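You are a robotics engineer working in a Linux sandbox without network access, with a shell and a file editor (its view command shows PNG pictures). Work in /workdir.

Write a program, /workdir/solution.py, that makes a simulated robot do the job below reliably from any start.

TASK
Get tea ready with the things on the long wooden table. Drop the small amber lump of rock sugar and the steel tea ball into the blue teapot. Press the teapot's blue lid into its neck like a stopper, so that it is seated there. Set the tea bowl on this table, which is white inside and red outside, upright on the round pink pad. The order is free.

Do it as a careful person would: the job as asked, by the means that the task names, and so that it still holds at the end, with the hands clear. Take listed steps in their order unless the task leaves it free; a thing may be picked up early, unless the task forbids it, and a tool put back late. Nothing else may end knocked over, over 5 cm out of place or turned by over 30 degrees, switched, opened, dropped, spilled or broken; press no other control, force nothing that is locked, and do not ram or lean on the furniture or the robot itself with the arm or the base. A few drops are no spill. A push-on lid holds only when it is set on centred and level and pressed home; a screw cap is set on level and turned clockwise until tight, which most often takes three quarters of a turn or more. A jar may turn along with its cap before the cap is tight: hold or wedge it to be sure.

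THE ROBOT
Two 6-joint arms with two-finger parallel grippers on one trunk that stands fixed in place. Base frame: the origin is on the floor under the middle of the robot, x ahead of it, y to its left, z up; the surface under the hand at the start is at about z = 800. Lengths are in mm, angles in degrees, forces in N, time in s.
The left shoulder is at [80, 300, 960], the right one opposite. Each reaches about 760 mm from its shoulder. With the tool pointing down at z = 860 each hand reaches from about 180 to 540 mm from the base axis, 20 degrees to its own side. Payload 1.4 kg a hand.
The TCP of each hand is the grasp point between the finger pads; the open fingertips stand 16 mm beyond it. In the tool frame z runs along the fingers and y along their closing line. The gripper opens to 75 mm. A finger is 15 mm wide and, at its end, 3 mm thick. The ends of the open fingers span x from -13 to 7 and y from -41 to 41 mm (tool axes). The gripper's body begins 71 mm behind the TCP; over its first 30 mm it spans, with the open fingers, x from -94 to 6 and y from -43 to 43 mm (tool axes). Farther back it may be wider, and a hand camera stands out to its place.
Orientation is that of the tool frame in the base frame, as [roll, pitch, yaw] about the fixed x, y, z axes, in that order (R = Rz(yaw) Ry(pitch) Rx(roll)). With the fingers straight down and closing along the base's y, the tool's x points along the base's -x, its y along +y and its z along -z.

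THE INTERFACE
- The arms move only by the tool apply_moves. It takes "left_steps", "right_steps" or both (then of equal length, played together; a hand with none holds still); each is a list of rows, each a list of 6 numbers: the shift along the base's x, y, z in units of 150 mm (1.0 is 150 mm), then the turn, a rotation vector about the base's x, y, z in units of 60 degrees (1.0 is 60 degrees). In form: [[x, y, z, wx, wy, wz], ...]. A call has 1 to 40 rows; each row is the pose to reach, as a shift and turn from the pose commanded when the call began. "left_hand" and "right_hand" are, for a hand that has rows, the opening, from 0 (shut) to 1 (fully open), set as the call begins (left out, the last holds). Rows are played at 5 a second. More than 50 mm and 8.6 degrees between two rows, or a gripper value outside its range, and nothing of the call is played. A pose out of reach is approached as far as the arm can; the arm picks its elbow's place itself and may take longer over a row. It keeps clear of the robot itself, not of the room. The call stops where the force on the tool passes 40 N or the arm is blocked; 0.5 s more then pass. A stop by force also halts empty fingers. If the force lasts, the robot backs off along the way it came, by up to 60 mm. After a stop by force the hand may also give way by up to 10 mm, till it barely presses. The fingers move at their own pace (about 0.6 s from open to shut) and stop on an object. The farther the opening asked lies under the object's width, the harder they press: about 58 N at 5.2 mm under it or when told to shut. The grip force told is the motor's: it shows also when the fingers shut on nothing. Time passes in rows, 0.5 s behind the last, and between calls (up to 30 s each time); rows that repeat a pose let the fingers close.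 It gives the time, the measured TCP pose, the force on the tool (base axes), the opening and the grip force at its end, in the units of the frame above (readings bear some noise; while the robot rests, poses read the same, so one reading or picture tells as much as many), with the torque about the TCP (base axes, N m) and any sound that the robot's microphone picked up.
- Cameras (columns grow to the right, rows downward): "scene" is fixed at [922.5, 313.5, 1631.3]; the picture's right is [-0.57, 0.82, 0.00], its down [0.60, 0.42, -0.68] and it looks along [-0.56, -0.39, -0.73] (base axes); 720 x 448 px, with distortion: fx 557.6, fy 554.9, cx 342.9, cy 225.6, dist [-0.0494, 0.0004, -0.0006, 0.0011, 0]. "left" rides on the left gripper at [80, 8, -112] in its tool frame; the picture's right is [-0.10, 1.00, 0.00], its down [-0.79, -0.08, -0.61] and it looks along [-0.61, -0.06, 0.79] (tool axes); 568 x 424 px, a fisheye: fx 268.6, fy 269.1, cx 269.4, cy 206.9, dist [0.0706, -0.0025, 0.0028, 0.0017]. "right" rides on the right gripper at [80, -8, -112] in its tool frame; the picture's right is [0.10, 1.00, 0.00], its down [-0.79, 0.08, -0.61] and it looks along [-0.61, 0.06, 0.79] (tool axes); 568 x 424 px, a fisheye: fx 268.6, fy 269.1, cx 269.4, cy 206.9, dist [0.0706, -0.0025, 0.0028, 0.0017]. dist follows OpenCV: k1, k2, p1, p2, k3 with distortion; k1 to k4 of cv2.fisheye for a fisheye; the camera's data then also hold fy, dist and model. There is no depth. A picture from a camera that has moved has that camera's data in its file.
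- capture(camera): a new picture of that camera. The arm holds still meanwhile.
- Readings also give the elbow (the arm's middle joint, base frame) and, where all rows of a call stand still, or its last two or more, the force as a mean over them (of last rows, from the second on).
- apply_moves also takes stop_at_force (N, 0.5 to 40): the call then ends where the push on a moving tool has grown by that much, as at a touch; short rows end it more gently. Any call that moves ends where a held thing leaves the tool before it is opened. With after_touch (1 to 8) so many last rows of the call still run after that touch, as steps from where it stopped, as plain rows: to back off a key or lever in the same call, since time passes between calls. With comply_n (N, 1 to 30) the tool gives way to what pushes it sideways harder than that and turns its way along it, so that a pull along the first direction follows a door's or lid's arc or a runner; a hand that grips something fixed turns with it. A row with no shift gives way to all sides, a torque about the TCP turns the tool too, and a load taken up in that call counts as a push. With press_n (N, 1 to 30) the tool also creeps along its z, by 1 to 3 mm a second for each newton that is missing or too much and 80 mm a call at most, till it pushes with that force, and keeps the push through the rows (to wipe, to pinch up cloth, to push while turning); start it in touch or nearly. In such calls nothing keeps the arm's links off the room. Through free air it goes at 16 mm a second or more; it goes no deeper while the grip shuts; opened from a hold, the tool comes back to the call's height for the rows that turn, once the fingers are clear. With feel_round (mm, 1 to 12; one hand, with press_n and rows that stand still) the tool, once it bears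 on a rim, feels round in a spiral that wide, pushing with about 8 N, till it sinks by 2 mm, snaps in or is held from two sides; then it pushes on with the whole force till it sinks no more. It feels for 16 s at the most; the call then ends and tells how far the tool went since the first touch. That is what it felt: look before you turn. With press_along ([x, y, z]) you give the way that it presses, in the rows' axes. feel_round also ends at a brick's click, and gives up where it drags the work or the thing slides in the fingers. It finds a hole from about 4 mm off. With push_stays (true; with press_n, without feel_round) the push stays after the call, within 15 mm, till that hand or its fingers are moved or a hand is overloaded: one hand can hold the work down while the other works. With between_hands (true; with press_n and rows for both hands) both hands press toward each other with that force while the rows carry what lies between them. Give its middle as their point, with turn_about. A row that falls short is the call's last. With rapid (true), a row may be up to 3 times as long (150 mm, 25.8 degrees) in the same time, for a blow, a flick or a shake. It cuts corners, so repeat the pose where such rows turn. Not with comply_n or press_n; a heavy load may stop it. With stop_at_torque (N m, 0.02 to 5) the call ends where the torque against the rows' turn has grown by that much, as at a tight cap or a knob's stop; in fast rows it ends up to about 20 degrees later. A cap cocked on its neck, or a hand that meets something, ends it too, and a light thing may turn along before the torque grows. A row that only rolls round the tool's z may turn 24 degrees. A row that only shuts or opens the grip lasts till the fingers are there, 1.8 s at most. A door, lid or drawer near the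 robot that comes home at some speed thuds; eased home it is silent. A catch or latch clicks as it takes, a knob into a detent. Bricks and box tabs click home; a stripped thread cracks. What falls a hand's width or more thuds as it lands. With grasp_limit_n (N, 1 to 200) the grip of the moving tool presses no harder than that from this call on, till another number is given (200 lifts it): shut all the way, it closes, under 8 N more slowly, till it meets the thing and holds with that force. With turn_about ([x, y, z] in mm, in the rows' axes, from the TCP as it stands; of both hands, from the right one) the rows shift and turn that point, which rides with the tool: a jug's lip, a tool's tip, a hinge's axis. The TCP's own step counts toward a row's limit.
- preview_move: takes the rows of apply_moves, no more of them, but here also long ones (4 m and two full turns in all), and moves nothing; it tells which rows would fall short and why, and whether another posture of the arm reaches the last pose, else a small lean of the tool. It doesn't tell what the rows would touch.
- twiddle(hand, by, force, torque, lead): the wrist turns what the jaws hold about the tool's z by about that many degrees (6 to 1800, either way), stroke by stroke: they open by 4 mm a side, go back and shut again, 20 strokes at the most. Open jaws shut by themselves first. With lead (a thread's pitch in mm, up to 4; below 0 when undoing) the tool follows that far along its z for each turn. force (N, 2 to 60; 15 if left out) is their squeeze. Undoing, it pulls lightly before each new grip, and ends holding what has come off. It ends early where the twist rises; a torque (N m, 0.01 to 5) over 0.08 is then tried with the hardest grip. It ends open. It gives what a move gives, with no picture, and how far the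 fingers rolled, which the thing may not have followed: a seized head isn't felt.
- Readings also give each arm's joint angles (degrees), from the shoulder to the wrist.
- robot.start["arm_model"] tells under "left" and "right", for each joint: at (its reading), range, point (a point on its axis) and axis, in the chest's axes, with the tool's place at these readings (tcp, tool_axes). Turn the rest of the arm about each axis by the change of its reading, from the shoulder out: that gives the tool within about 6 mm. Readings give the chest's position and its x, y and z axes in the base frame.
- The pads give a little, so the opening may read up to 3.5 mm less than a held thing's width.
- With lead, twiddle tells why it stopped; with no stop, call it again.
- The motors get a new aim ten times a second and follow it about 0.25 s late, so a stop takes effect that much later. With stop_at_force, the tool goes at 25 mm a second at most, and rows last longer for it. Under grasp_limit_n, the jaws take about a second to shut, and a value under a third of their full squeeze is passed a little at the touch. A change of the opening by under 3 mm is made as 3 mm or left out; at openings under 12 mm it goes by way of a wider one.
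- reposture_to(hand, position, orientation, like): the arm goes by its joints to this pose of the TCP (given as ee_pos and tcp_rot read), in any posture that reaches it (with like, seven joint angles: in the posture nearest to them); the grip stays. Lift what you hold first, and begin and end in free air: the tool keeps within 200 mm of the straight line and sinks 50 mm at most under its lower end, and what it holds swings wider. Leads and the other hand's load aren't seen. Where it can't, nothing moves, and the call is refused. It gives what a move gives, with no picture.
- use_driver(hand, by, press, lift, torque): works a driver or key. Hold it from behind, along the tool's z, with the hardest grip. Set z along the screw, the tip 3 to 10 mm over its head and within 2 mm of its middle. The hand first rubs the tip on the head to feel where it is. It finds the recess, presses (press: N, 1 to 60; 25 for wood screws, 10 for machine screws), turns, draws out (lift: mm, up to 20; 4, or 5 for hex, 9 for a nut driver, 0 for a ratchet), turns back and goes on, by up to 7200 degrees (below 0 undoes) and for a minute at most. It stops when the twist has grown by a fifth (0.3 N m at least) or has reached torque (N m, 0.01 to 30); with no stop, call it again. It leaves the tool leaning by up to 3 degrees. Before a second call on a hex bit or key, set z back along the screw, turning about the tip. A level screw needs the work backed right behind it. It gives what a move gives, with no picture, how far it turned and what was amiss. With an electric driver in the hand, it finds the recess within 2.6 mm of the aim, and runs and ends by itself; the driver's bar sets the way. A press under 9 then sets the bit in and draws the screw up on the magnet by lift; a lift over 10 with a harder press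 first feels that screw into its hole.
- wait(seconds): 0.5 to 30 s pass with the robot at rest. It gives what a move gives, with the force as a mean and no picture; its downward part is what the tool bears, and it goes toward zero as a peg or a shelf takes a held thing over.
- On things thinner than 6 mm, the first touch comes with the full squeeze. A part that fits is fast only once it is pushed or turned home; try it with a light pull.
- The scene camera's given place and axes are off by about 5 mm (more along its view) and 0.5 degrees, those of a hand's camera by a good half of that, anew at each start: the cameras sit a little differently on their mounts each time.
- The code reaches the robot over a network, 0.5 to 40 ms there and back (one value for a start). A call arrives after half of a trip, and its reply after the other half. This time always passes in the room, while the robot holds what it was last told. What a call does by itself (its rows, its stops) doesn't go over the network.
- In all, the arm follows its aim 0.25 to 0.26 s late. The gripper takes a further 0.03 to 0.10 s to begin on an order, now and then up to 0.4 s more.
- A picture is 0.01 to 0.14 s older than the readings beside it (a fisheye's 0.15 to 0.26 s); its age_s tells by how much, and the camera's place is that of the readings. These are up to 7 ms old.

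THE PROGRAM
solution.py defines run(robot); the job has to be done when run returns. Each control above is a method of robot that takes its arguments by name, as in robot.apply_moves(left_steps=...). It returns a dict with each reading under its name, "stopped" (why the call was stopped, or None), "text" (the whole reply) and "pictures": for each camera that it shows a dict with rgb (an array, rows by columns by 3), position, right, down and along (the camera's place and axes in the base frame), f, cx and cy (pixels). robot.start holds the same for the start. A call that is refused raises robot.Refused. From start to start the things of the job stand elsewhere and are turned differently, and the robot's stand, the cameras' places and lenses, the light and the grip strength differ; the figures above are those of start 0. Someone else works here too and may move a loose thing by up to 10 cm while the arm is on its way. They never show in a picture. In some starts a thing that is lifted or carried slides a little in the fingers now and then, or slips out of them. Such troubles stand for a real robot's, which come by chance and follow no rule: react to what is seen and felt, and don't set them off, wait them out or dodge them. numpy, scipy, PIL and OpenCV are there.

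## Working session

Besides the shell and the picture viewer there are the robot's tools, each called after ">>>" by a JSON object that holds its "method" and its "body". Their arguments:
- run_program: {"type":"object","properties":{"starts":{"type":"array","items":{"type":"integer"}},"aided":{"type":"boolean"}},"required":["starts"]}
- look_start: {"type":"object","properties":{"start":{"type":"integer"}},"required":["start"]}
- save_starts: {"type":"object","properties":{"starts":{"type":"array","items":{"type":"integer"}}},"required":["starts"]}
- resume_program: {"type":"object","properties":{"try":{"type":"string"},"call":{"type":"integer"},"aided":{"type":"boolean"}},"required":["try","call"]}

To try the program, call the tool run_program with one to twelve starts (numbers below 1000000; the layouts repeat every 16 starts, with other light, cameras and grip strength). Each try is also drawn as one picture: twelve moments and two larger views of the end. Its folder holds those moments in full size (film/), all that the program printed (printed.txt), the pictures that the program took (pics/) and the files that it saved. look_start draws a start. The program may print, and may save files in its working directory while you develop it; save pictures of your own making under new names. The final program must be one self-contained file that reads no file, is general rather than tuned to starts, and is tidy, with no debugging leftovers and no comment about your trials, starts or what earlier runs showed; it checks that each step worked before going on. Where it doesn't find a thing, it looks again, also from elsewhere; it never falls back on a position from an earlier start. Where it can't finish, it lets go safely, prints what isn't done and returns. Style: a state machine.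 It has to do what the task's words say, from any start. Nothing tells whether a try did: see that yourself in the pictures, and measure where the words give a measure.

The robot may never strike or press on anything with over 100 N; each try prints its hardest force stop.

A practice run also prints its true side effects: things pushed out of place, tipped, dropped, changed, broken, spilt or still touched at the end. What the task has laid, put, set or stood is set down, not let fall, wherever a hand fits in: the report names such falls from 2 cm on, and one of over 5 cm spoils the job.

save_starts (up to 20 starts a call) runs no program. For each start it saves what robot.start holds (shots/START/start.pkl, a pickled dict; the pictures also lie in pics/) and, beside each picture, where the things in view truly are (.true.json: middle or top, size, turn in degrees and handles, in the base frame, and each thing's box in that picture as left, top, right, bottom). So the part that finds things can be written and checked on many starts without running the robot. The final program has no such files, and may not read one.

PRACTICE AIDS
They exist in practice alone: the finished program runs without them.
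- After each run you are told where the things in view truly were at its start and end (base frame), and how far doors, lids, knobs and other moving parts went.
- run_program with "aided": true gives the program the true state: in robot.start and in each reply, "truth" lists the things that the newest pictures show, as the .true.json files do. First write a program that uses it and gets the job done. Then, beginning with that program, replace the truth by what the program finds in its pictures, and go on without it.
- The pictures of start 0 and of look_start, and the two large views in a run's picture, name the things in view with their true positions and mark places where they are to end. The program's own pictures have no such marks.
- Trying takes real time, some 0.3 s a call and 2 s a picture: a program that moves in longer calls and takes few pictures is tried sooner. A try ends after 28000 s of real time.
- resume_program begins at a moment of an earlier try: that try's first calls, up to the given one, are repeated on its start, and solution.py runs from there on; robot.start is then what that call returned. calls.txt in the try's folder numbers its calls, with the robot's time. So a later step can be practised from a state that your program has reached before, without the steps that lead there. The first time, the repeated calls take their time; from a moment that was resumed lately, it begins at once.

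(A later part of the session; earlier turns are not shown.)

```bash
cd /workdir && cat src/e_arm.py src/f_world.py src/g_plan.py
```

```text
# ---------------------------------------------------------------------------------------------
# Moving an arm
# ---------------------------------------------------------------------------------------------

class Arm:
    """One arm, steered by its true pose and with the play of its joints taken up."""

    PLAY = np.array([0.24, 0.64, 0.3, 0.18, 0.22, 0.27])
    STIFFNESS = np.radians([80.0, 80.0, 80.0, 10.0, 10.0, 10.0])
    ROW_UNITS = np.array([150.0] * 3 + [60.0] * 3)

    def __init__(self, robot, side):
        self.robot, self.side = robot, side
        self.mirror = np.array([1.0, 1.0 if side == "left" else -1.0, 1.0])
        self.chain = Chain(robot.start, side)
        self.load, self.held = None, None
        self.read(robot.start)
        self.aim = self.q
        camera = View(robot.start["pictures"][side]).given
        self.linkage = Linkage(self.chain, self.chain.forward(self.q).inverse() @ camera)

    def read(self, reply):
        self.reply = reply
        R = Rotation.from_euler("xyz", reply[f"{self.side}_tcp_rot"], degrees=True).as_matrix()
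        self.q = self.chain.inverse(Pose(np.array(reply[f"{self.side}_ee_pos"]), R))
        self.gap = reply[f"{self.side}_finger_gap"]

    @property
    def pose(self):
        return self.linkage.true_pose(self.q)

    @property
    def load_pose(self):
        return self.pose @ self.held

    @property
    def holds(self):
        return self.load is not None and self.gap > max(self.load.width - 7, 1)

    def bodies(self):
        """Convex bodies round the arm's links and its hand."""
        joints = self.chain.skeleton(self.q)[1][:5]
        joints[0, 2] -= 50
        block = box(*[(-45, 45)] * 3)
        links = [filled(np.vstack([a + block, b + block])) for a, b in zip(joints, joints[1:])]
        return links + [self.pose.place(part) for part in hand_parts(self.gap)]

    def play(self, aims, gap=None, **options):
        """One call, with a row for each of these commanded joint angles."""
        origin = self.chain.forward(self.aim)
        options[f"{self.side}_steps"] = [(origin.step_to(self.chain.forward(aim)) / self.ROW_UNITS).tolist()
                                         for aim in aims]
        if gap is not None:
            options[f"{self.side}_hand"] = float(np.clip(gap / FULL_GAP, 0, 1))
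        self.read(self.robot.apply_moves(**options))
        if self.reply["stopped"] or "out of reach" in self.reply["text"]:
            self.aim = self.q
            raise Setback(f"the {self.side} arm has stopped: {self.reply['stopped'] or 'out of reach'}")
        self.aim = aims[-1]

    def lead(self, path, gap=None):
        """Move through these joint angles, aiming ahead by the joints' play.

        What the arm lags beyond that play is sag, and the next call makes up for it.
        """
        aims, lag = [], self.aim - self.q
        for last, q in zip([self.q, *path], path):
            lag = lag + (self.PLAY * np.sign(q - last) - lag) * (1 - np.exp(-np.abs(q - last) / 0.45))
            aims.append(q + lag)
        self.play(aims, gap)
        sag = self.aim - self.q - np.clip(self.aim - self.q, -self.PLAY, self.PLAY)
        self.aim = self.aim - sag + 0.4 * np.clip(sag, -0.6, 0.6)

    def follow(self, path, stride, gap=None):
        """Move through these joint angles, easing in and out, by at most stride in a row."""
        poses = [self.chain.forward(q) for q in path]
        steps = np.array([a.step_to(b) for a, b in zip(poses, poses[1:])])
        way = np.r_[0, np.cumsum(np.maximum(length(steps[:, :3]), 6 * length(steps[:, 3:])) + 1e-6)]
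        t = np.r_[np.linspace(0, 1, int(1.5 * way[-1] / stride) + 2)[1:], 1]
        rows = np.stack([np.interp(way[-1] * t * t * (3 - 2 * t), way, joint) for joint in np.transpose(path)], -1)
        for part in np.array_split(rows, len(rows) // 40 + 1):
            self.lead(part, gap)

    def line_to(self, goal):
        """Joint angles along the straight line to a pose."""
        begin = self.pose
        step = begin.step_to(goal)
        shares = np.linspace(0, 1, int(length(step) / 15) + 2)[1:]
        return np.array([self.q] + [self.linkage.joints(begin.moved(step * share)) for share in shares])

    def glide(self, goal, stride=14.0, gap=None):
        self.follow(self.line_to(goal), stride, gap)

    def settle(self, goal, within=1.5):
        """Glide to a pose, and correct until the arm is there."""
        for _ in range(5):
            miss = self.pose.step_to(goal)
            if length(miss[:3]) < within and length(miss[3:]) < within:
                break
            self.glide(goal)

    def grip(self, gap, **options):
        self.play([self.aim] * (4 if gap else 9), gap, **options)

    def exert(self, force):
        """Push on what the tool touches with this force for a moment.  Returns the force felt.

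        A hard push may be stopped as blocked; the aim then stays where the joints had given way to.
        """
        tool, points, axes = self.chain.skeleton(self.q)
        torques = np.sum(axes * np.cross(tool.p - points, force), -1) / 1000
        rest, peak = self.aim, self.chain.confined(self.q + torques / self.STIFFNESS)
        felt = -0.8 * force
        try:
            self.play([*np.linspace(rest, peak, 8)[1:], peak])
            felt = np.array(self.reply[f"{self.side}_ft_force"])
            self.play([*np.linspace(peak, rest, 8)[1:], rest])
        except Setback as stop:
            self.aim = self.q + 0.1 * (peak - self.q) * ("blocked" in str(stop))
            self.play([*np.linspace(self.aim, rest, 4)[1:], rest])
        return felt


# ---------------------------------------------------------------------------------------------
# What is known of the table
# ---------------------------------------------------------------------------------------------

class World:
    """The arms, the cameras and the things."""

    MIDDLE, EXTENT = np.array([570.0, 0.0, TABLE]), (345.0, 580.0)

    def __init__(self, robot):
        self.robot = robot
        self.arms = [Arm(robot, side) for side in SIDES]
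        self.things = tea_things()
        self.pad, self.pot, self.bowl, self.lid, self.sugar, self.ball = self.things
        self.first_shots = [(View(robot.start["pictures"][arm.side]), arm, arm.q) for arm in self.arms]
        self.atlas = None

    def capture(self, camera):
        return View(self.robot.capture(camera=camera)["pictures"][camera])

    def register(self, view, arm, q, gap):
        """Mask the gripper and its load in a hand camera's view, and find the view's true pose."""
        view.pose = arm.linkage.mount
        view.past_hand = view.without(hand_parts(gap)[:4])
        view.clear = view.without([arm.load.hull(arm.held)] if arm.load else [], view.past_hand, border=6)
        self.atlas.add(view, arm.linkage, q)
        return view

    def look(self, arm):
        return self.register(self.capture(arm.side), arm, arm.q, arm.gap)

    def overview(self):
        view = self.capture("scene")
        view.pose = self.atlas.scene.pose if self.atlas else view.given
        view.clear = view.without([body for arm in self.arms for body in arm.bodies()])
        return view

    def calibrate(self, scene, shots):
        """Set up the atlas from an overview and from (view, arm, joint angles) with open fingers."""
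        for arm in self.arms:
            views = [view for view, owner, _ in shots + self.first_shots if owner is arm]
            arm.linkage.mount = fit_mount(views, arm.linkage.mount, FULL_GAP)
        self.atlas = Atlas(scene, [arm.linkage for arm in self.arms])
        views = [self.register(view, arm, q, FULL_GAP) for view, arm, q in shots + self.first_shots]
        return views[:len(shots)]

    def standing(self, but=()):
        return [thing for thing in self.things if thing.pose is not None and thing not in but]

    @property
    def lid_is_on(self):
        return self.lid.pose is not None and self.lid.pose.p[2] > TABLE + 0.75 * Teapot.SEAT

    @property
    def bowl_is_on_pad(self):
        return apart(self.bowl.pose.p, self.pad.pose.p) < Pad.RADIUS - 45

    def masked(self, views, thing):
        """Each view with the pixels that neither the robot nor other things take up."""
        under = self.pot if thing is self.lid and self.lid_is_on else None
        hulls = [other.hull() for other in self.standing((self.pad, thing, under))]
        if thing is self.lid and self.pot.pose is not None:
            hulls += self.pot.wings()
        return [(view, view.without(hulls)) for view in views]

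    def grounded(self, places, thing):
        """The places, moved to the height at which the thing would stand there."""
        places = np.array(places, float)
        places[..., 2] = TABLE
        if self.pad.pose is not None and thing is not self.pad:
            places[..., 2] += Pad.TOP * (apart(places, self.pad.pose.p) < Pad.RADIUS)
        if thing is self.lid and self.lid_is_on:
            places[..., 2] += Teapot.SEAT * (apart(places, self.pot.pose.p) < Teapot.MOUTH)
        return places

    def locate(self, thing, views, reach=None, around=None):
        """Find a thing: within reach of its last place or of another thing, or anywhere.  True if it was found."""
        views, options = self.masked(views, thing), []
        good = [view for view in views if thing.pose is not None and thing.visibility(view[0], thing.pose.p) > 0.2]
        if good:
            pose, share, extent = thing.refine(good, self.grounded(thing.pose.p, thing), 3)
            if share > 0.28 and extent > 0.2:
                options.append((1.5 * share ** 2 * extent, pose))
        area = ((around or thing).pose.p, (reach, reach)) if reach else (self.MIDDLE, self.EXTENT)
        for place, score, each in thing.search(views, lambda places: self.grounded(places, thing), *area):
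            pose, share, extent = thing.refine([view for view, own in zip(views, each) if own > 0.6 * score], place, 6)
            if share > 0.33 and extent > 0.3 * len(thing.outlines):
                options.append((share ** 2 * extent, pose))
        if options:
            thing.pose = max(options, key=lambda option: option[0])[1]
            if thing is self.pot and self.lid_is_on:
                self.lid.pose = upright(self.pot.seat)
        thing.found = bool(options)
        return thing.found

    def find(self, things, views):
        """Look for those of the things that are missing.  True if none is missing any more."""
        for thing in things:
            if not thing.found and thing is self.lid and self.pot.found and self.pot.is_covered(views[-1]):
                thing.pose, thing.found = upright(self.pot.seat), True
            elif not thing.found:
                self.locate(thing, views)
        return all(thing.found for thing in things)

    def is_gone(self, thing, view):
        """Whether the view shows the thing's place well, and the thing does not stand there."""
        if thing.visibility(view, thing.pose.p) < 0.4:
            return False
        pose, share, extent = thing.refine(self.masked([view], thing), self.grounded(thing.pose.p, thing), 3)
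        return extent > 0.4 * len(thing.outlines) and (share < 0.33 or not thing.is_near(pose.p))

    def refresh(self, view, but=()):
        """Follow things that have been moved.  True if there were any."""
        moved = False
        for thing in self.standing((*but, self.lid) if self.lid_is_on else but):
            before = thing.pose
            if self.is_gone(thing, view) and self.locate(thing, [view], 130):
                moved |= not thing.is_near(before.p)
        return moved

    def measure_load(self, arm, view):
        """Find how the lid or the bowl lies in the hand, where it may have slid or swung."""
        if arm.load not in (self.lid, self.bowl):
            return
        options = []
        for swing in (0, 14, -14, 28, -28):
            guess = arm.pose @ Pose(np.zeros(3), about(1, swing)) @ arm.held
            pose, share, extent = arm.load.fit([(view, view.past_hand)], guess, [3, 3, 3, 5, 5, 0], 8)
            stray = length(arm.load_pose.step_to(pose)[:3])
            if share > (0.65 if stray > 7 else 0.35) and extent > 0.25:
                options.append((share - 0.015 * stray, pose))
        if options:
            arm.held = arm.pose.inverse() @ max(options, key=lambda option: option[0])[1]

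    def clearance(self, arm, poses, gap, but=(), held=None):
        """How far the hand, and its load, stay from table, robot and things at each of these poses."""
        parts = hand_parts(gap)
        points = poses.place(np.vstack(parts + ([held] if held is not None else [])))
        room = np.hypot(np.maximum(points[..., 0] - 150, 0), np.maximum(points[..., 2] - 910, 0)).min(-1)
        room = np.minimum(room, points[:, 2 * len(parts[0]):, 2].min(-1) - TABLE)
        xs, ys, zs = np.ascontiguousarray(np.moveaxis(points, -1, 0), np.float32)
        for x, y, inner, outer, top in np.float32([tube for thing in self.standing(but) for tube in thing.tubes()]):
            radial = np.sqrt((xs - x) ** 2 + (ys - y) ** 2)
            aside = np.maximum(np.maximum(radial - outer, inner - radial), 0)
            room = np.minimum(room, np.sqrt((aside ** 2 + np.maximum(zs - top, 0) ** 2).min(-1)))
        return room


# ---------------------------------------------------------------------------------------------
# Choosing poses and routes.  A plan is (cost, pose); one that cannot be done costs infinitely much.
# ---------------------------------------------------------------------------------------------

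LEANS = (-16.0, -8.0, 0.0, 8.0, 16.0, 22.0, 28.0, 33.0, 38.0, 42.0, 45.0, 48.0)
RELAY_COST = 40.0
TEAPOT_SLIDE = 40.0


def cheapest(plans):
    cost, choice = min(plans, key=lambda plan: plan[0], default=(np.inf, None))
    return cost, choice if cost < np.inf else None


def holding(point, at, R):
    """The tool's pose, turned by R, that has this point at the place 'at' of the tool frame."""
    return Pose(np.array(point, float) - R @ np.array(at, float), R)


def rim_pinch(roll, slant=0):
    """The tool in the lid's frame, with one finger on its plug and one on its dome."""
    return holding((-30, 0, 12), (-2.5, 0, 0), facing(0, 90 + slant, roll))


def grasps(world, thing):
    """Plans for the tool in a thing's frame: bowl and teapot are taken by the wall, the lid by its knob."""
    if thing.is_toppled:
        return [((slant / 12) ** 2, rim_pinch(roll, slant)) for roll in (-90, 90) for slant in (0, 12, 24, 36)]
    if thing in (world.bowl, world.pot):
        rim, wall = ((-56, 0, 52), 22) if thing is world.bowl else ((-37, 0, Teapot.RIM), -22)
        return [((lean / 35) ** 2, holding(rim, (-4, 0, -7), facing(0, wall, roll) @ about(1, -lean)))
                for roll in (-90, 90) for lean in (0, 15, 28, 40)]
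    height, at = {world.lid: (44, (-2.5, 0, 3)), world.ball: (21, (-2, 0, 2)), world.sugar: (8, (2, 0, 11))}[thing]
    return [((lean / 24) ** 2, holding((0, 0, height), at, facing(0, lean))) for lean in LEANS]


def best_turn(world, arm, foot, grasp, gap, but, held=None, prefer=None, onward=30 * UP):
    """Turn a grasp about the z axis of the pose foot for the best reach and clearance.

    The arm must also, or nearly, reach the pose drawn back for a look, and the pose shifted onward.
    """
    poses = Pose(foot.p, foot.R @ about(2, np.arange(-180.0, 180.0, 5.0))) @ grasp
    q = np.array([arm.linkage.rough_joints(each) for each in (poses, poses.backed(70), poses.shifted(onward))])
    slack = arm.chain.slack(q)
    fit = np.flatnonzero((slack[0] > 2.5) & (slack.min(0) > -4))
    if not len(fit):
        return np.inf, None
    poses, slack, q = poses[fit], np.maximum(slack.min(0)[fit], 1.5), q[0, fit]
    room = np.minimum(world.clearance(arm, poses, gap, but, held),
                      world.clearance(arm, poses.backed(40), gap, but) + 5)
    cost = ((6 / slack) ** 2 + (8 / np.maximum(room, 0.1)) ** 2 + (q[:, 4] / 40) ** 2 + (q[:, 5] / 110) ** 2
            + (prefer(poses) if prefer else 0))
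    return cheapest((cost[i], poses[i]) for i in np.flatnonzero(room > 3.5))


def plan_drop(world, arm, thing, held):
    """The pose from which a held thing drops into the teapot by the shortest way."""
    centre, plans = held.place([0, 0, thing.outlines[0].height]), []
    for lean, height in itertools.product(range(0, 51, 10), (-6, 6, 18)):
        grasp = holding((0, 0, Teapot.RIM + height), centre, facing(0, lean))
        cost, pose = best_turn(world, arm, world.pot.pose, grasp, thing.width + 2, (thing,), thing.hull(held))
        plans.append((cost + (lean / 40) ** 2 + ((height + 6) / 14) ** 2, pose))
    return cheapest(plans)


def plan_standing(world, arm, thing, held, places, costs):
    """The pose at which a held thing stands upright at one of these places, apart from the other things."""
    for x, y, _, radius, _ in (tube for other in world.standing((thing, world.pad)) for tube in other.tubes()):
        costs = np.where(apart(places, np.array([x, y, 0])) > radius + thing.radius + 20, costs, np.inf)
    plans = []
    for i in np.argsort(costs):
        if costs[i] < cheapest(plans)[0]:
            cost, pose = best_turn(world, arm, upright(places[i]), held.inverse(), thing.opening, (thing,))
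            plans.append((cost + costs[i], pose))
    return cheapest(plans)


def plan_delivery(world, arm, thing, held):
    """The pose at which a held thing is where it is to go; the bowl as near the pad's middle as can be."""
    if thing is world.lid:
        return best_turn(world, arm, upright(world.pot.seat), held.inverse(), thing.opening, (thing,))
    if thing is not world.bowl:
        return plan_drop(world, arm, thing, held)
    middle, short = world.pad.pose.p + Pad.TOP * UP, np.arange(0, 101, 10)
    inward = unit((arm.chain.root - middle) * [1, 1, 0])
    return plan_standing(world, arm, thing, held, middle + np.outer(short, inward), (short / 20) ** 2)


def plan_parking(world, arm, thing, held):
    """The pose at which a held thing stands on the bare table, if possible between the arms."""
    span = [other.pose.p[1] for other in world.standing()] + [arm.pose.p[1]]
    places = box(np.arange(300, 541, 30), np.arange(min(span), max(span) + 1, 30), [TABLE])
    if world.pad.pose is not None:
        places = places[apart(places, world.pad.pose.p) > world.pad.radius + thing.radius]
    return plan_standing(world, arm, thing, held, places, (apart(places, np.array([380, 0, 0])) / 60) ** 2)


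def askew(poses, thing):
    """By how much the fingers' closing line is off the line across a thing."""
    off = angle_between(poses.R[..., 1] * [1, 1, 0], thing.pose.R[:, 1])
    return np.minimum(off, 180 - off)


def plan_pick(world, thing):
    """The arm and the pose for taking a thing, so that it can be brought to its place or to the other arm."""
    def square(poses):
        return np.minimum((askew(poses, thing) / 10) ** 2, 3 + ((90 - askew(poses, thing)) / 8) ** 2)

    def steep(poses):
        return (angle_between(poses.R[..., 2], -UP) / 30) ** 4

    plans, prefer = [], steep if thing.is_toppled else square if thing is world.sugar else None
    for arm, (extra, grasp) in itertools.product(world.arms, grasps(world, thing)):
        cost, pose = best_turn(world, arm, thing.pose, grasp, thing.opening, (thing,), prefer=prefer)
        if cost + extra < cheapest(plans)[0]:
            onward = 0 if thing.is_toppled else plan_delivery(world, arm, thing, grasp.inverse())[0]
            plans.append((cost + extra + min(onward, RELAY_COST), (arm, pose)))
    return cheapest(plans)


def plan_slide(world):
    """The arm, the pose and the shift for sliding the teapot to where it has most room."""
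    pot, plans = world.pot, []
    tubes, shifts = np.array(pot.tubes()), TEAPOT_SLIDE * circle(24)
    gaps = [apart(tubes[:, :3] + shifts[:, None], other.pose.p) - tubes[:, 3] - other.radius
            for other in world.standing((pot,))]
    shift = shifts[np.argmax(np.min(gaps, (0, 2)))]
    for arm, (extra, grasp) in itertools.product(world.arms, grasps(world, pot)):
        cost, pose = best_turn(world, arm, pot.pose, grasp, pot.opening, (pot,), onward=shift,
                               prefer=lambda poses: (askew(poses, pot) / 30) ** 6)
        plans.append((cost + extra, (arm, pose, shift)))
    return cheapest(plans)


def route(world, arm, goal):
    """Joint angles that lead to a pose: up, across and down, no higher than things demand."""
    def height(steps):
        return max(arm.pose.p[2] + rises[steps[0]], goal.p[2] + rises[steps[1]]), sum(steps)

    rises = (0, 30, 60, 90, 120, 160, 200)
    up, down = ([arm.linkage.joints(pose.shifted(rise * UP)) for rise in rises] for pose in (arm.pose, goal))
    load = arm.load.hull(arm.held) if arm.load else None
    plans = []
    for first, last in sorted(itertools.product(range(len(rises)), repeat=2), key=height):
        corners = [arm.q] + up[1:first + 1] + down[last::-1]
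        path = np.vstack([np.linspace(a, b, int(np.abs(b - a).max() / 2) + 1, endpoint=False)
                          for a, b in zip(corners, corners[1:])] + corners[-1:])
        poses = [arm.linkage.true_pose(q) for q in path]
        poses = Pose(np.array([pose.p for pose in poses]), np.array([pose.R for pose in poses]))
        room = world.clearance(arm, poses, max(arm.gap, 1), (arm.load,), load)
        needed = np.minimum(25, np.minimum(room[0] + 0.2 * length(poses.p - poses.p[0]),
                                           room[-1] + 0.2 * length(poses.p - poses.p[-1])) - 2)
        if room.min() >= min(room[0] - 1, room[-1] - 1, 4):
            plans.append((max((needed - room).max(), 0), path))
            if plans[-1][0] == 0:
                break
    if not plans:
        raise Setback(f"no free way for the {arm.side} hand")
    return cheapest(plans)[1]
```

```bash
cd /workdir && cat src/h_machine.py; cat dev/tail.py; cat /tmp/st.py; cat /tmp/ballpad.py
```

```text
# ---------------------------------------------------------------------------------------------
# The state machine
# ---------------------------------------------------------------------------------------------

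class TeaMaker:
    """Each state is a method that does one step, checks it, and returns the next state.

    survey -> choose -> search | fetch
    fetch -> make_room | carry
    carry -> drop -> confirm_drop | seat -> press | set_down | park | turn_over, and each on to choose
    A setback in any state leads to recover.
    """

    # Stations of the left hand (point, azimuth, lean); the right hand's are their mirror images.
    REST = ((300, 480, 1010), 35, 10)
    LOOKOUTS = (((350, 180, 1010), -20, 4), ((480, 200, 1020), -15, 18))
    MORE_LOOKOUTS = (((440, 440, 1000), 15, 8), ((560, 330, 1010), 0, 25), ((570, 60, 1020), -25, 25),
                     ((400, 0, 1010), -45, 0), ((310, 260, 1000), -10, -15))
    MOST_SETBACKS = 10
    MOST_DELIVERIES = 4
    PRESS = 38.0

    def __init__(self, robot):
        self.robot = robot
        self.world = world = World(robot)
        self.jobs = {world.ball: "in the teapot", world.sugar: "in the teapot",
                     world.lid: "seated in the teapot's neck", world.bowl: "upright on the pad"}
        self.done, self.maybe_inside = set(), set()
        self.setbacks = Counter()
        self.deliveries = 0
        self.room_made = self.was_toppled = False
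        self.thing = self.arm = self.goal = None

    def run(self):
        state = self.survey
        while state and self.setbacks[self.thing] < 2 * self.MOST_SETBACKS:
            try:
                state = state()
            except (Setback, self.robot.Refused) as setback:
                print(f"Setback: {setback}")
                self.setbacks[self.thing] += 1
                state = self.recover
        for thing, place in self.jobs.items():
            if thing not in self.done:
                print(f"Not done: the {thing.name} is not known to be {place}.")

    # Helpers

    @property
    def target(self):
        return self.world.pad if self.thing is self.world.bowl else self.world.pot

    def next_thing(self):
        """The thing to deal with next: the lid waits for the teapot's filling, a stubborn thing for the others."""
        world = self.world
        left = [thing for thing in self.jobs if thing not in self.done and self.setbacks[thing] < self.MOST_SETBACKS]
        if world.lid in left and (world.ball in left or world.sugar in left):
            left.remove(world.lid)
        return min(left, key=lambda thing: self.setbacks[thing] // 3, default=None)

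    def travel(self, arm, goal, gap=None):
        arm.follow(route(self.world, arm, goal), 28 if arm.load else 40, gap)

    def travel_to(self, arm, station):
        point, azimuth, lean = station
        self.travel(arm, Pose(arm.mirror * point, facing(azimuth * arm.mirror[1], lean)), FULL_GAP)

    def find_again(self, thing, leeway=15):
        """Look for a thing near its last place.  Returns the hand's view and how far that place was off."""
        world, before = self.world, thing.pose
        view = world.look(self.arm)
        if not (world.locate(thing, [view], 130) and apart(thing.pose.p, before.p) < leeway):
            thing.pose = before
            if not world.locate(thing, [view, world.overview()], 130):
                if thing is self.thing:
                    thing.forget()
                raise Setback(f"the {thing.name} is not where it was")
            if apart(thing.pose.p, before.p) > leeway:
                raise Setback(f"the {thing.name} has moved")
        return view, thing.pose.p - before.p

    def approach(self, thing, goal):
        """Bring the open fingers round a thing, looking at it again and again on the way.

        In the last look the fingers hide part of it, so that one only checks that it is still there.
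        """
        world, arm, planned = self.world, self.arm, thing.pose
        self.travel(arm, goal.backed(80), thing.opening)
        view, shift = self.find_again(thing)
        if world.refresh(view, (thing,)):
            raise Setback("something has moved")
        if 20 < angle_between(thing.pose.R[:, 0], planned.R[:, 0]) < 160:
            raise Setback(f"the {thing.name} lies at another angle")
        arm.settle(goal.shifted(shift).backed(40), 4)
        self.find_again(thing)
        seen, goal = thing.pose, goal.shifted(thing.pose.p - planned.p)
        arm.settle(goal)
        self.find_again(thing)
        thing.pose = seen
        arm.settle(goal)

    def check_grip(self):
        if not self.arm.holds:
            raise Setback(f"the {self.thing.name} is not in the hand")

    def check_load(self, view, place, aside, above, tilt):
        """Measure the load in the view; it must stand on this place to within these limits."""
        self.check_grip()
        self.world.measure_load(self.arm, view)
        pose = self.arm.load_pose
        if apart(pose.p, place) > aside or pose.p[2] - place[2] > above or angle_between(pose.R[:, 2], UP) > tilt:
            raise Setback(f"the {self.thing.name} does not sit right")

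    def level_at(self, place):
        """The tool's pose at which the load, turned as it is, stands upright at this place."""
        return Pose(place, self.arm.load_pose.levelled().R) @ self.arm.held.inverse()

    def lower_onto(self, place):
        """Lower the load gently, and again if the joints' friction has left it hanging."""
        for _ in range(3):
            self.arm.glide(self.level_at(place).shifted(-2 * UP), 5)
            if self.arm.load_pose.p[2] < place[2] + 5:
                break

    def let_go(self, gap):
        self.arm.load = None
        self.arm.grip(gap)

    def leave_standing(self):
        """Let go of the load where it stands, and draw back."""
        arm, thing = self.arm, self.thing
        thing.pose, thing.found = Pose(arm.load_pose.p, arm.load_pose.levelled().R), True
        self.let_go(thing.opening)
        arm.glide(arm.pose.backed(70))

    def stand(self, place):
        """Lower the load onto a place until it rests there, and leave it."""
        arm = self.arm
        arm.settle(self.level_at(place).shifted(12 * UP), 2.5)
        self.lower_onto(place)
        self.check_load(self.world.look(arm), place, 20, 6, 15)
        self.leave_standing()
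        self.find_again(self.thing)

    # States

    def survey(self):
        """Look over the table with both hands and the scene camera, and find everything."""
        world, shots = self.world, []
        for arm in world.arms:
            arm.glide(Pose(np.r_[arm.pose.p[:2], max(arm.pose.p[2], TABLE + 155)], arm.pose.R), 25, FULL_GAP)
            for station in self.LOOKOUTS:
                self.travel_to(arm, station)
                shots.append((world.capture(arm.side), arm, arm.q))
            self.travel_to(arm, self.REST)
        scene = world.overview()
        views = world.calibrate(scene, shots)
        for thing in world.things:
            world.locate(thing, views + [scene])
        return self.choose

    def choose(self):
        """Draw back, see whether anything has moved, and go on with what is left."""
        world = self.world
        if self.arm:
            self.travel_to(self.arm, self.REST)
            self.arm = None
        scene = world.overview()
        world.refresh(scene)
        if world.bowl in self.done and not world.bowl_is_on_pad:
            self.done.remove(world.bowl)
        self.thing = self.next_thing()
        if self.thing is None:
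            return None
        return self.fetch if world.find((self.target, self.thing), [scene]) else self.search

    def search(self):
        """Look from more places for the next thing and for where it is to go.

        What was lost over the teapot's mouth and is nowhere on the table has fallen in.
        """
        world = self.world
        scene = world.overview()
        for self.arm in world.arms:
            views = []
            for station in self.LOOKOUTS + self.MORE_LOOKOUTS:
                self.travel_to(self.arm, station)
                views = views[-1:] + [world.look(self.arm)]
                if world.find((self.target, self.thing), [scene] + views):
                    return self.choose
            self.travel_to(self.arm, self.REST)
        if self.thing in self.maybe_inside:
            self.done.add(self.thing)
            return self.choose
        self.setbacks[self.thing] += self.MOST_SETBACKS // 3
        raise Setback(f"the {(self.thing if self.target.found else self.target).name} is nowhere to be seen")

    def fetch(self):
        """Take the thing and lift it, unless the teapot has to make room for that first."""
        world, thing = self.world, self.thing
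        choice = plan_pick(world, thing)[1]
        if choice is None and not self.room_made and apart(thing.pose.p, world.pot.pose.p) < 130 + thing.radius:
            return self.make_room
        if choice is None:
            raise Setback(f"no hand can take the {thing.name}")
        self.arm, goal = choice
        self.approach(thing, goal)
        arm, self.deliveries, self.was_toppled = self.arm, 0, thing.is_toppled
        self.maybe_inside.discard(thing)
        arm.load, arm.held = thing, arm.pose.inverse() @ thing.pose
        thing.forget()
        arm.grip(0, grasp_limit_n=thing.squeeze)
        self.check_grip()
        arm.glide(arm.pose.shifted(35 * UP))
        self.check_grip()
        return self.carry

    def make_room(self):
        """Slide the teapot by its rim, once and only a little, away from a thing that lies too close to it."""
        pot, choice = self.world.pot, plan_slide(self.world)[1]
        if choice is None:
            raise Setback("no hand can move the teapot")
        self.arm, goal, shift = choice
        self.approach(pot, goal)
        arm, self.room_made = self.arm, True
        arm.grip(0, grasp_limit_n=pot.squeeze)
        goal = arm.pose.shifted(shift + 2 * UP)
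        for _ in range(2):
            arm.glide(goal, 5)
        arm.grip(pot.opening)
        pot.pose = pot.pose.shifted(shift)
        arm.glide(arm.pose.backed(70))
        self.find_again(pot, TEAPOT_SLIDE)
        return self.choose

    def carry(self):
        """Plan the way on: to the load's place, or to the table if this hand does not get it there."""
        world, arm, thing = self.world, self.arm, self.thing
        if self.was_toppled:
            return self.turn_over
        world.measure_load(arm, world.look(arm))
        self.check_grip()
        self.deliveries += 1
        self.goal = plan_delivery(world, arm, thing, arm.held)[1]
        if self.goal is None or self.deliveries > self.MOST_DELIVERIES:
            return self.park
        return {world.lid: self.seat, world.bowl: self.set_down}.get(thing, self.drop)

    def drop(self):
        """Bring the load into the teapot's mouth and let it go."""
        world, arm, thing = self.world, self.arm, self.thing
        self.travel(arm, self.goal.shifted(55 * UP))
        goal = self.goal.shifted(self.find_again(world.pot)[1])
        arm.glide(goal.shifted(25 * UP))
        arm.settle(goal, 2.5)
        self.find_again(world.pot, 8)
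        self.check_grip()
        self.maybe_inside.add(thing)
        self.let_go(max(arm.gap + 10, 34))
        arm.glide(goal.shifted(25 * UP))
        arm.glide(goal.backed(70).shifted(15 * UP), gap=FULL_GAP)
        return self.confirm_drop

    def confirm_drop(self):
        """What has left the hand over the teapot's mouth is inside, unless it shows on the table around."""
        world = self.world
        view = world.look(self.arm)
        self.travel_to(self.arm, self.REST)
        self.arm = None
        if world.locate(self.thing, [view, world.overview()], 220, world.pot):
            raise Setback(f"the {self.thing.name} lies beside the teapot")
        self.done.add(self.thing)
        return self.choose

    def seat(self):
        """Set the lid into the teapot's neck, centred and level.

        At a touch the soft wrist gives way toward where the fingers point, so the aim is a little short.
        """
        world, arm = self.world, self.arm
        short = -5 * self.goal.R[:, 2] * [1, 1, 0]
        self.travel(arm, self.goal.shifted(42 * UP))
        for above in (24, 15, 15):
            world.measure_load(arm, self.find_again(world.pot)[0])
            self.check_grip()
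            arm.settle(self.level_at(world.pot.seat + short + above * UP), 1.2)
        self.lower_onto(world.pot.seat + short)
        self.check_load(self.find_again(world.pot)[0], world.pot.seat, 10, 7, 8)
        return self.press

    def press(self):
        """Press the lid home, and see that it stays there."""
        world, arm = self.world, self.arm
        force = self.PRESS * (0.25 * arm.pose.R[:, 2] * [1, 1, 0] - UP)
        if max(arm.exert(force)[2] for _ in range(2)) < 0.6 * self.PRESS:
            raise Setback("the lid could not be pressed firmly")
        self.check_load(world.look(arm), world.pot.seat, 12, 8, 10)
        self.leave_standing()
        if not (world.pot.is_covered(world.look(arm)) or world.pot.is_covered(world.overview())):
            world.lid.forget()
            raise Setback("the lid is not on the teapot")
        self.done.add(world.lid)
        return self.choose

    def set_down(self):
        """Stand the bowl on the pad."""
        world, arm = self.world, self.arm
        self.travel(arm, self.goal.shifted(35 * UP))
        world.measure_load(arm, self.find_again(world.pad, 25)[0])
        self.stand((self.goal @ arm.held).p * [1, 1, 0] + (TABLE + Pad.TOP) * UP)
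        if not world.bowl_is_on_pad:
            raise Setback("the tea bowl is not on the pad")
        self.done.add(world.bowl)
        return self.choose

    def park(self):
        """Stand the load on a free part of the table, from where either hand can take it anew."""
        world, arm = self.world, self.arm
        goal = plan_parking(world, arm, self.thing, arm.held)[1]
        if goal is None:
            raise Setback(f"there is no free place for the {self.thing.name}")
        place = (goal @ arm.held).p
        self.travel(arm, goal.shifted(35 * UP))
        self.stand(place)
        self.setbacks[self.thing] += 1
        return self.choose

    def turn_over(self):
        """Prop the lid, which is pinched by its rim, on the edge of its plug, and let it sink onto its foot."""
        world, arm = self.world, self.arm
        arm.held = rim_pinch(-90 * np.sign(arm.held.R[1, 2])).inverse()
        goal = plan_parking(world, arm, world.lid, arm.held @ Lid.PROPPED.inverse())[1]
        if goal is None:
            raise Setback("there is no free place for the lid")
        self.travel(arm, goal.shifted(30 * UP))
        arm.settle(goal.shifted(12 * UP), 3)
        arm.glide(goal, 5)
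        self.check_grip()
        self.let_go(arm.gap + 10)
        arm.glide(goal.shifted(-40 * unit(goal.R[:, 2] * [1, 1, 0])), 6)
        arm.glide(arm.pose.backed(50))
        return self.choose

    def recover(self):
        """Get clear of whatever is near the hand, then go on with the load or start anew."""
        world, arm = self.world, self.arm
        if arm is None:
            return self.choose if world.atlas else self.survey
        if arm.holds:
            arm.glide(arm.pose.shifted(min(25, max(TABLE + 230 - arm.pose.p[2], 1)) * UP))
            return self.carry
        over_teapot = arm.load in (world.ball, world.sugar) and apart(arm.load_pose.p, world.pot.pose.p) < 90
        if over_teapot:
            self.maybe_inside.add(arm.load)
        world.lid.has_fallen |= self.thing is world.lid and not world.lid.found
        if arm.load or arm.gap < 10:
            self.let_go(arm.load.width + 10 if arm.load else world.pot.opening)
        arm.glide(arm.pose.backed(60).shifted(25 * UP * over_teapot))
        return self.choose


def run(robot):
    cv2.setNumThreads(1)
    TeaMaker(robot).run()

# ---- dev only ----
import pickle as _pk, traceback as _tb, time as _time
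np.set_printoptions(suppress=True,linewidth=200,precision=1)
import builtins as _b
_T=[]
def print(*a):
    l=' '.join(str(x) for x in a); _T.append(l)
    if _LIVE[0]: _b.print(l)
    elif not l.startswith((' ','#')): _b.print(_n(),l.replace('; the commanded pose is now the measured one','')[:150])
_LIVE=[False]
def _strip(o):
    o=dict(o)
    if 'pictures' in o: o['pictures']={c:{k:v for k,v in p.items() if k!='rgb'} for c,p in o['pictures'].items()}
    return o
class Rec:
    def __init__(s,robot):
        st=dict(robot.start)
        if type(robot).__name__!='Replay' and (len(st.get('pictures',{}))<3 or 'arm_model' not in st):
            _b.print('resumed', 'arm_model' in st, list(st.get('pictures',{})))
            st['pictures']={c:robot.capture(camera=c)['pictures'][c] for c in ('scene','left','right')}
            if 'arm_model' not in st: st['arm_model']=_pk.load(open('/workdir/shots/34/start.pkl','rb'))['arm_model']
        s.r=robot; s.log=[('start',{},_strip(st))]; s.start=st; s.Refused=robot.Refused
    def __getattr__(s,n):
        f=getattr(s.r,n)
        def g(**k):
            o=f(**k); s.log.append((n,k,_strip(o)))
            extra=[l[:260] for l in o.get('text','').split('\n') if l.strip() and not l.startswith(('left_','right_','time','chest','stops so far')) and 'joints allow' not in l and not l.startswith('stopped in row')]
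            if n!='capture' and (o.get('stopped') or extra): print('  #%d'%(len(s.log)-1),'!!',o.get('stopped'),extra)
            return o
        return g
_R=[None]
def _n(): return '#%d'%(len(_R[0].log)-1)
def _wrap(cls,name,post=None,pre=None):
    if not hasattr(cls,name): return
    f=getattr(cls,name)
    def g(self,*a,**k):
        c=pre(self,*a,**k) if pre else None
        r=f(self,*a,**k)
        if post: post(self,r,c,*a,**k)
        return r
    g.__name__=name; setattr(cls,name,g)
for _s in ('survey','choose','fetch','carry','drop','confirm_drop','seat','set_down','recover','search','press','park','make_room','turn_over'):
    _wrap(TeaMaker,_s,pre=lambda self,*a,_s=_s,**k: print(_n(),'STATE',_s,self.thing and self.thing.name))
_last={'c':[],'all':[]}
_wrap(Thing,'search',post=lambda self,r,c,*a,**k: _last.update(peaks=r))
_wrap(Thing,'fit',post=lambda self,r,c,*a,**k: _last['all'].append(r[1]))
for _c in (Lump,Thing): _wrap(_c,'refine',post=lambda self,r,c,*a,**k: _last['c'].append(r))
def _loc(self,r,c,t,views,*a,**k):
    sc=([None] if c is not None else [])+[p[1] for p in _last['peaks']]
    print('  ',_n(),'locate',t.name,len(views),r,t.pose.p if r else '','tilt %.0f'%angle_between(t.pose.R[:,2],UP) if r and t.pose.R[2,2]<.999 else '',(t.pose.p-c.p) if r and c is not None else '',
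          ' '.join('(%s %.2f %.1f%s)'%('K' if p is None else '%.2f'%p,f[1],f[2],'' if r and length(f[0].p-t.pose.p)<5 else ' @%d,%d'%tuple(f[0].p[:2])) for p,f in zip(sc,_last['c']) if f[1]>.25 or not r or p is None))
_wrap(World,'locate',pre=lambda self,t,*a,**k: (_last.update(c=[]),t.pose)[1],post=_loc)
_wrap(World,'measure_load',pre=lambda self,arm,*a,**k: arm.held,post=lambda self,r,c,arm,*a,**k: print('  ',_n(),'load',r,c.step_to(arm.held),'at',(arm.pose@arm.held).p,'tilt %.1f'%angle_between((arm.pose@arm.held).R[:,2],UP),'fits',' '.join('%.2f'%f for f in _last['all'][-5:])) if arm.load in (self.lid,self.bowl) else None)
_wrap(Atlas,'add',pre=lambda self,v,l,q: l.true_pose(q)@l.mount,post=lambda self,r,c,v,l,q: print('  ',_n(),'look',r,c.step_to(v.pose)) if r<60 or length(c.step_to(v.pose)[:3])>3 else None)
_wrap(Arm,'grip',post=lambda self,r,c,g,**k: print('  ',_n(),'grip',self.side,g,'->',self.gap,self.reply[self.side+'_finger_force'],self.pose.p,'lean %.0f'%angle_between(self.pose.R[:,2],-UP)))
_wrap(Arm,'settle',post=lambda self,r,c,g,*a,**k: print('  ',_n(),'settled',self.pose.step_to(g)) if length(self.pose.step_to(g)[:3])>2.5 else None)
_wrap(Arm,'exert',pre=lambda self,f:self.pose,post=lambda self,r,c,f: print('  ',_n(),'exert',f,'felt',r,'moved',c.step_to(self.pose)))
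_wrap(Teapot,'is_covered',post=lambda self,r,c,v: print('  ',_n(),'covered',r))
def run(robot):
    cv2.setNumThreads(1)
    _LIVE[0]=type(robot).__name__=='Replay'; _R[0]=Rec(robot); _R.append(TeaMaker(_R[0]))
    try: _R[-1].run()
    finally:
        print('END calls',len(_R[0].log),'cpu %.0f'%_time.process_time(),'MB',__import__('resource').getrusage(0).ru_maxrss//1024)
        if type(robot).__name__!='Replay': _pk.dump(_R[0].log,open('log.pkl','wb')); open('trace.txt','w').write('\n'.join(_T)+'\n')
exec(open('/workdir/dev/t_plan.py').read().split("if __name__")[0])
for i in (0,7,12):
  w=layout(i)
  for arm in w.arms:
    print(i,arm.side,[ '%.0f'%arm.chain.slack(arm.chain.inverse(Pose(arm.mirror*p,facing(a*arm.mirror[1],l)))) for p,a,l in (TeaMaker.REST,)+TeaMaker.LOOKOUTS+TeaMaker.MORE_LOOKOUTS+(((400,30,1000),-45,6),((310,260,1000),-10,-5),((300,260,1000),-10,-8))])
exec(open('/workdir/dev/base.py').read())
ims=[];labs=[]
for d in cached('/workdir/runs/031_start1'):
    if not 31<=d['call']<=82: continue
    w=world_of(d); v=view_of(d); w.ball.forget(); T=d['truth'].get('filled tea ball')
    if not T or w.ball.visibility(v,np.array(T['centre']))<.1: continue
    fits=[]; f=w.ball.refine; w.ball.refine=lambda *a:(fits.append(f(*a)),fits[-1])[1]
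    w.ball.least_score=.15; pk=[]; g=w.ball.search; w.ball.search=lambda *a:(pk.extend(g(*a)),pk)[1]
    ok=w.locate(w.ball,[v]); print(d['call'],d['side'],ok,T['centre'],' '.join('(%.2f %.2f %.1f @%d,%d)'%(p[1],s,e,*q.p[:2]) for p,(q,s,e) in zip(pk,fits)))
    c=np.array(T['centre']); ims+= [crop(bgr(v),v,c,60),crop(cv2.cvtColor(np.uint8(255*v.likeness('steel')),cv2.COLOR_GRAY2BGR),v,c,60)]; labs+=[str(d['call']),'']
montage(ims[:24],'/workdir/pics/m.png',8,180,labs[:24])
```

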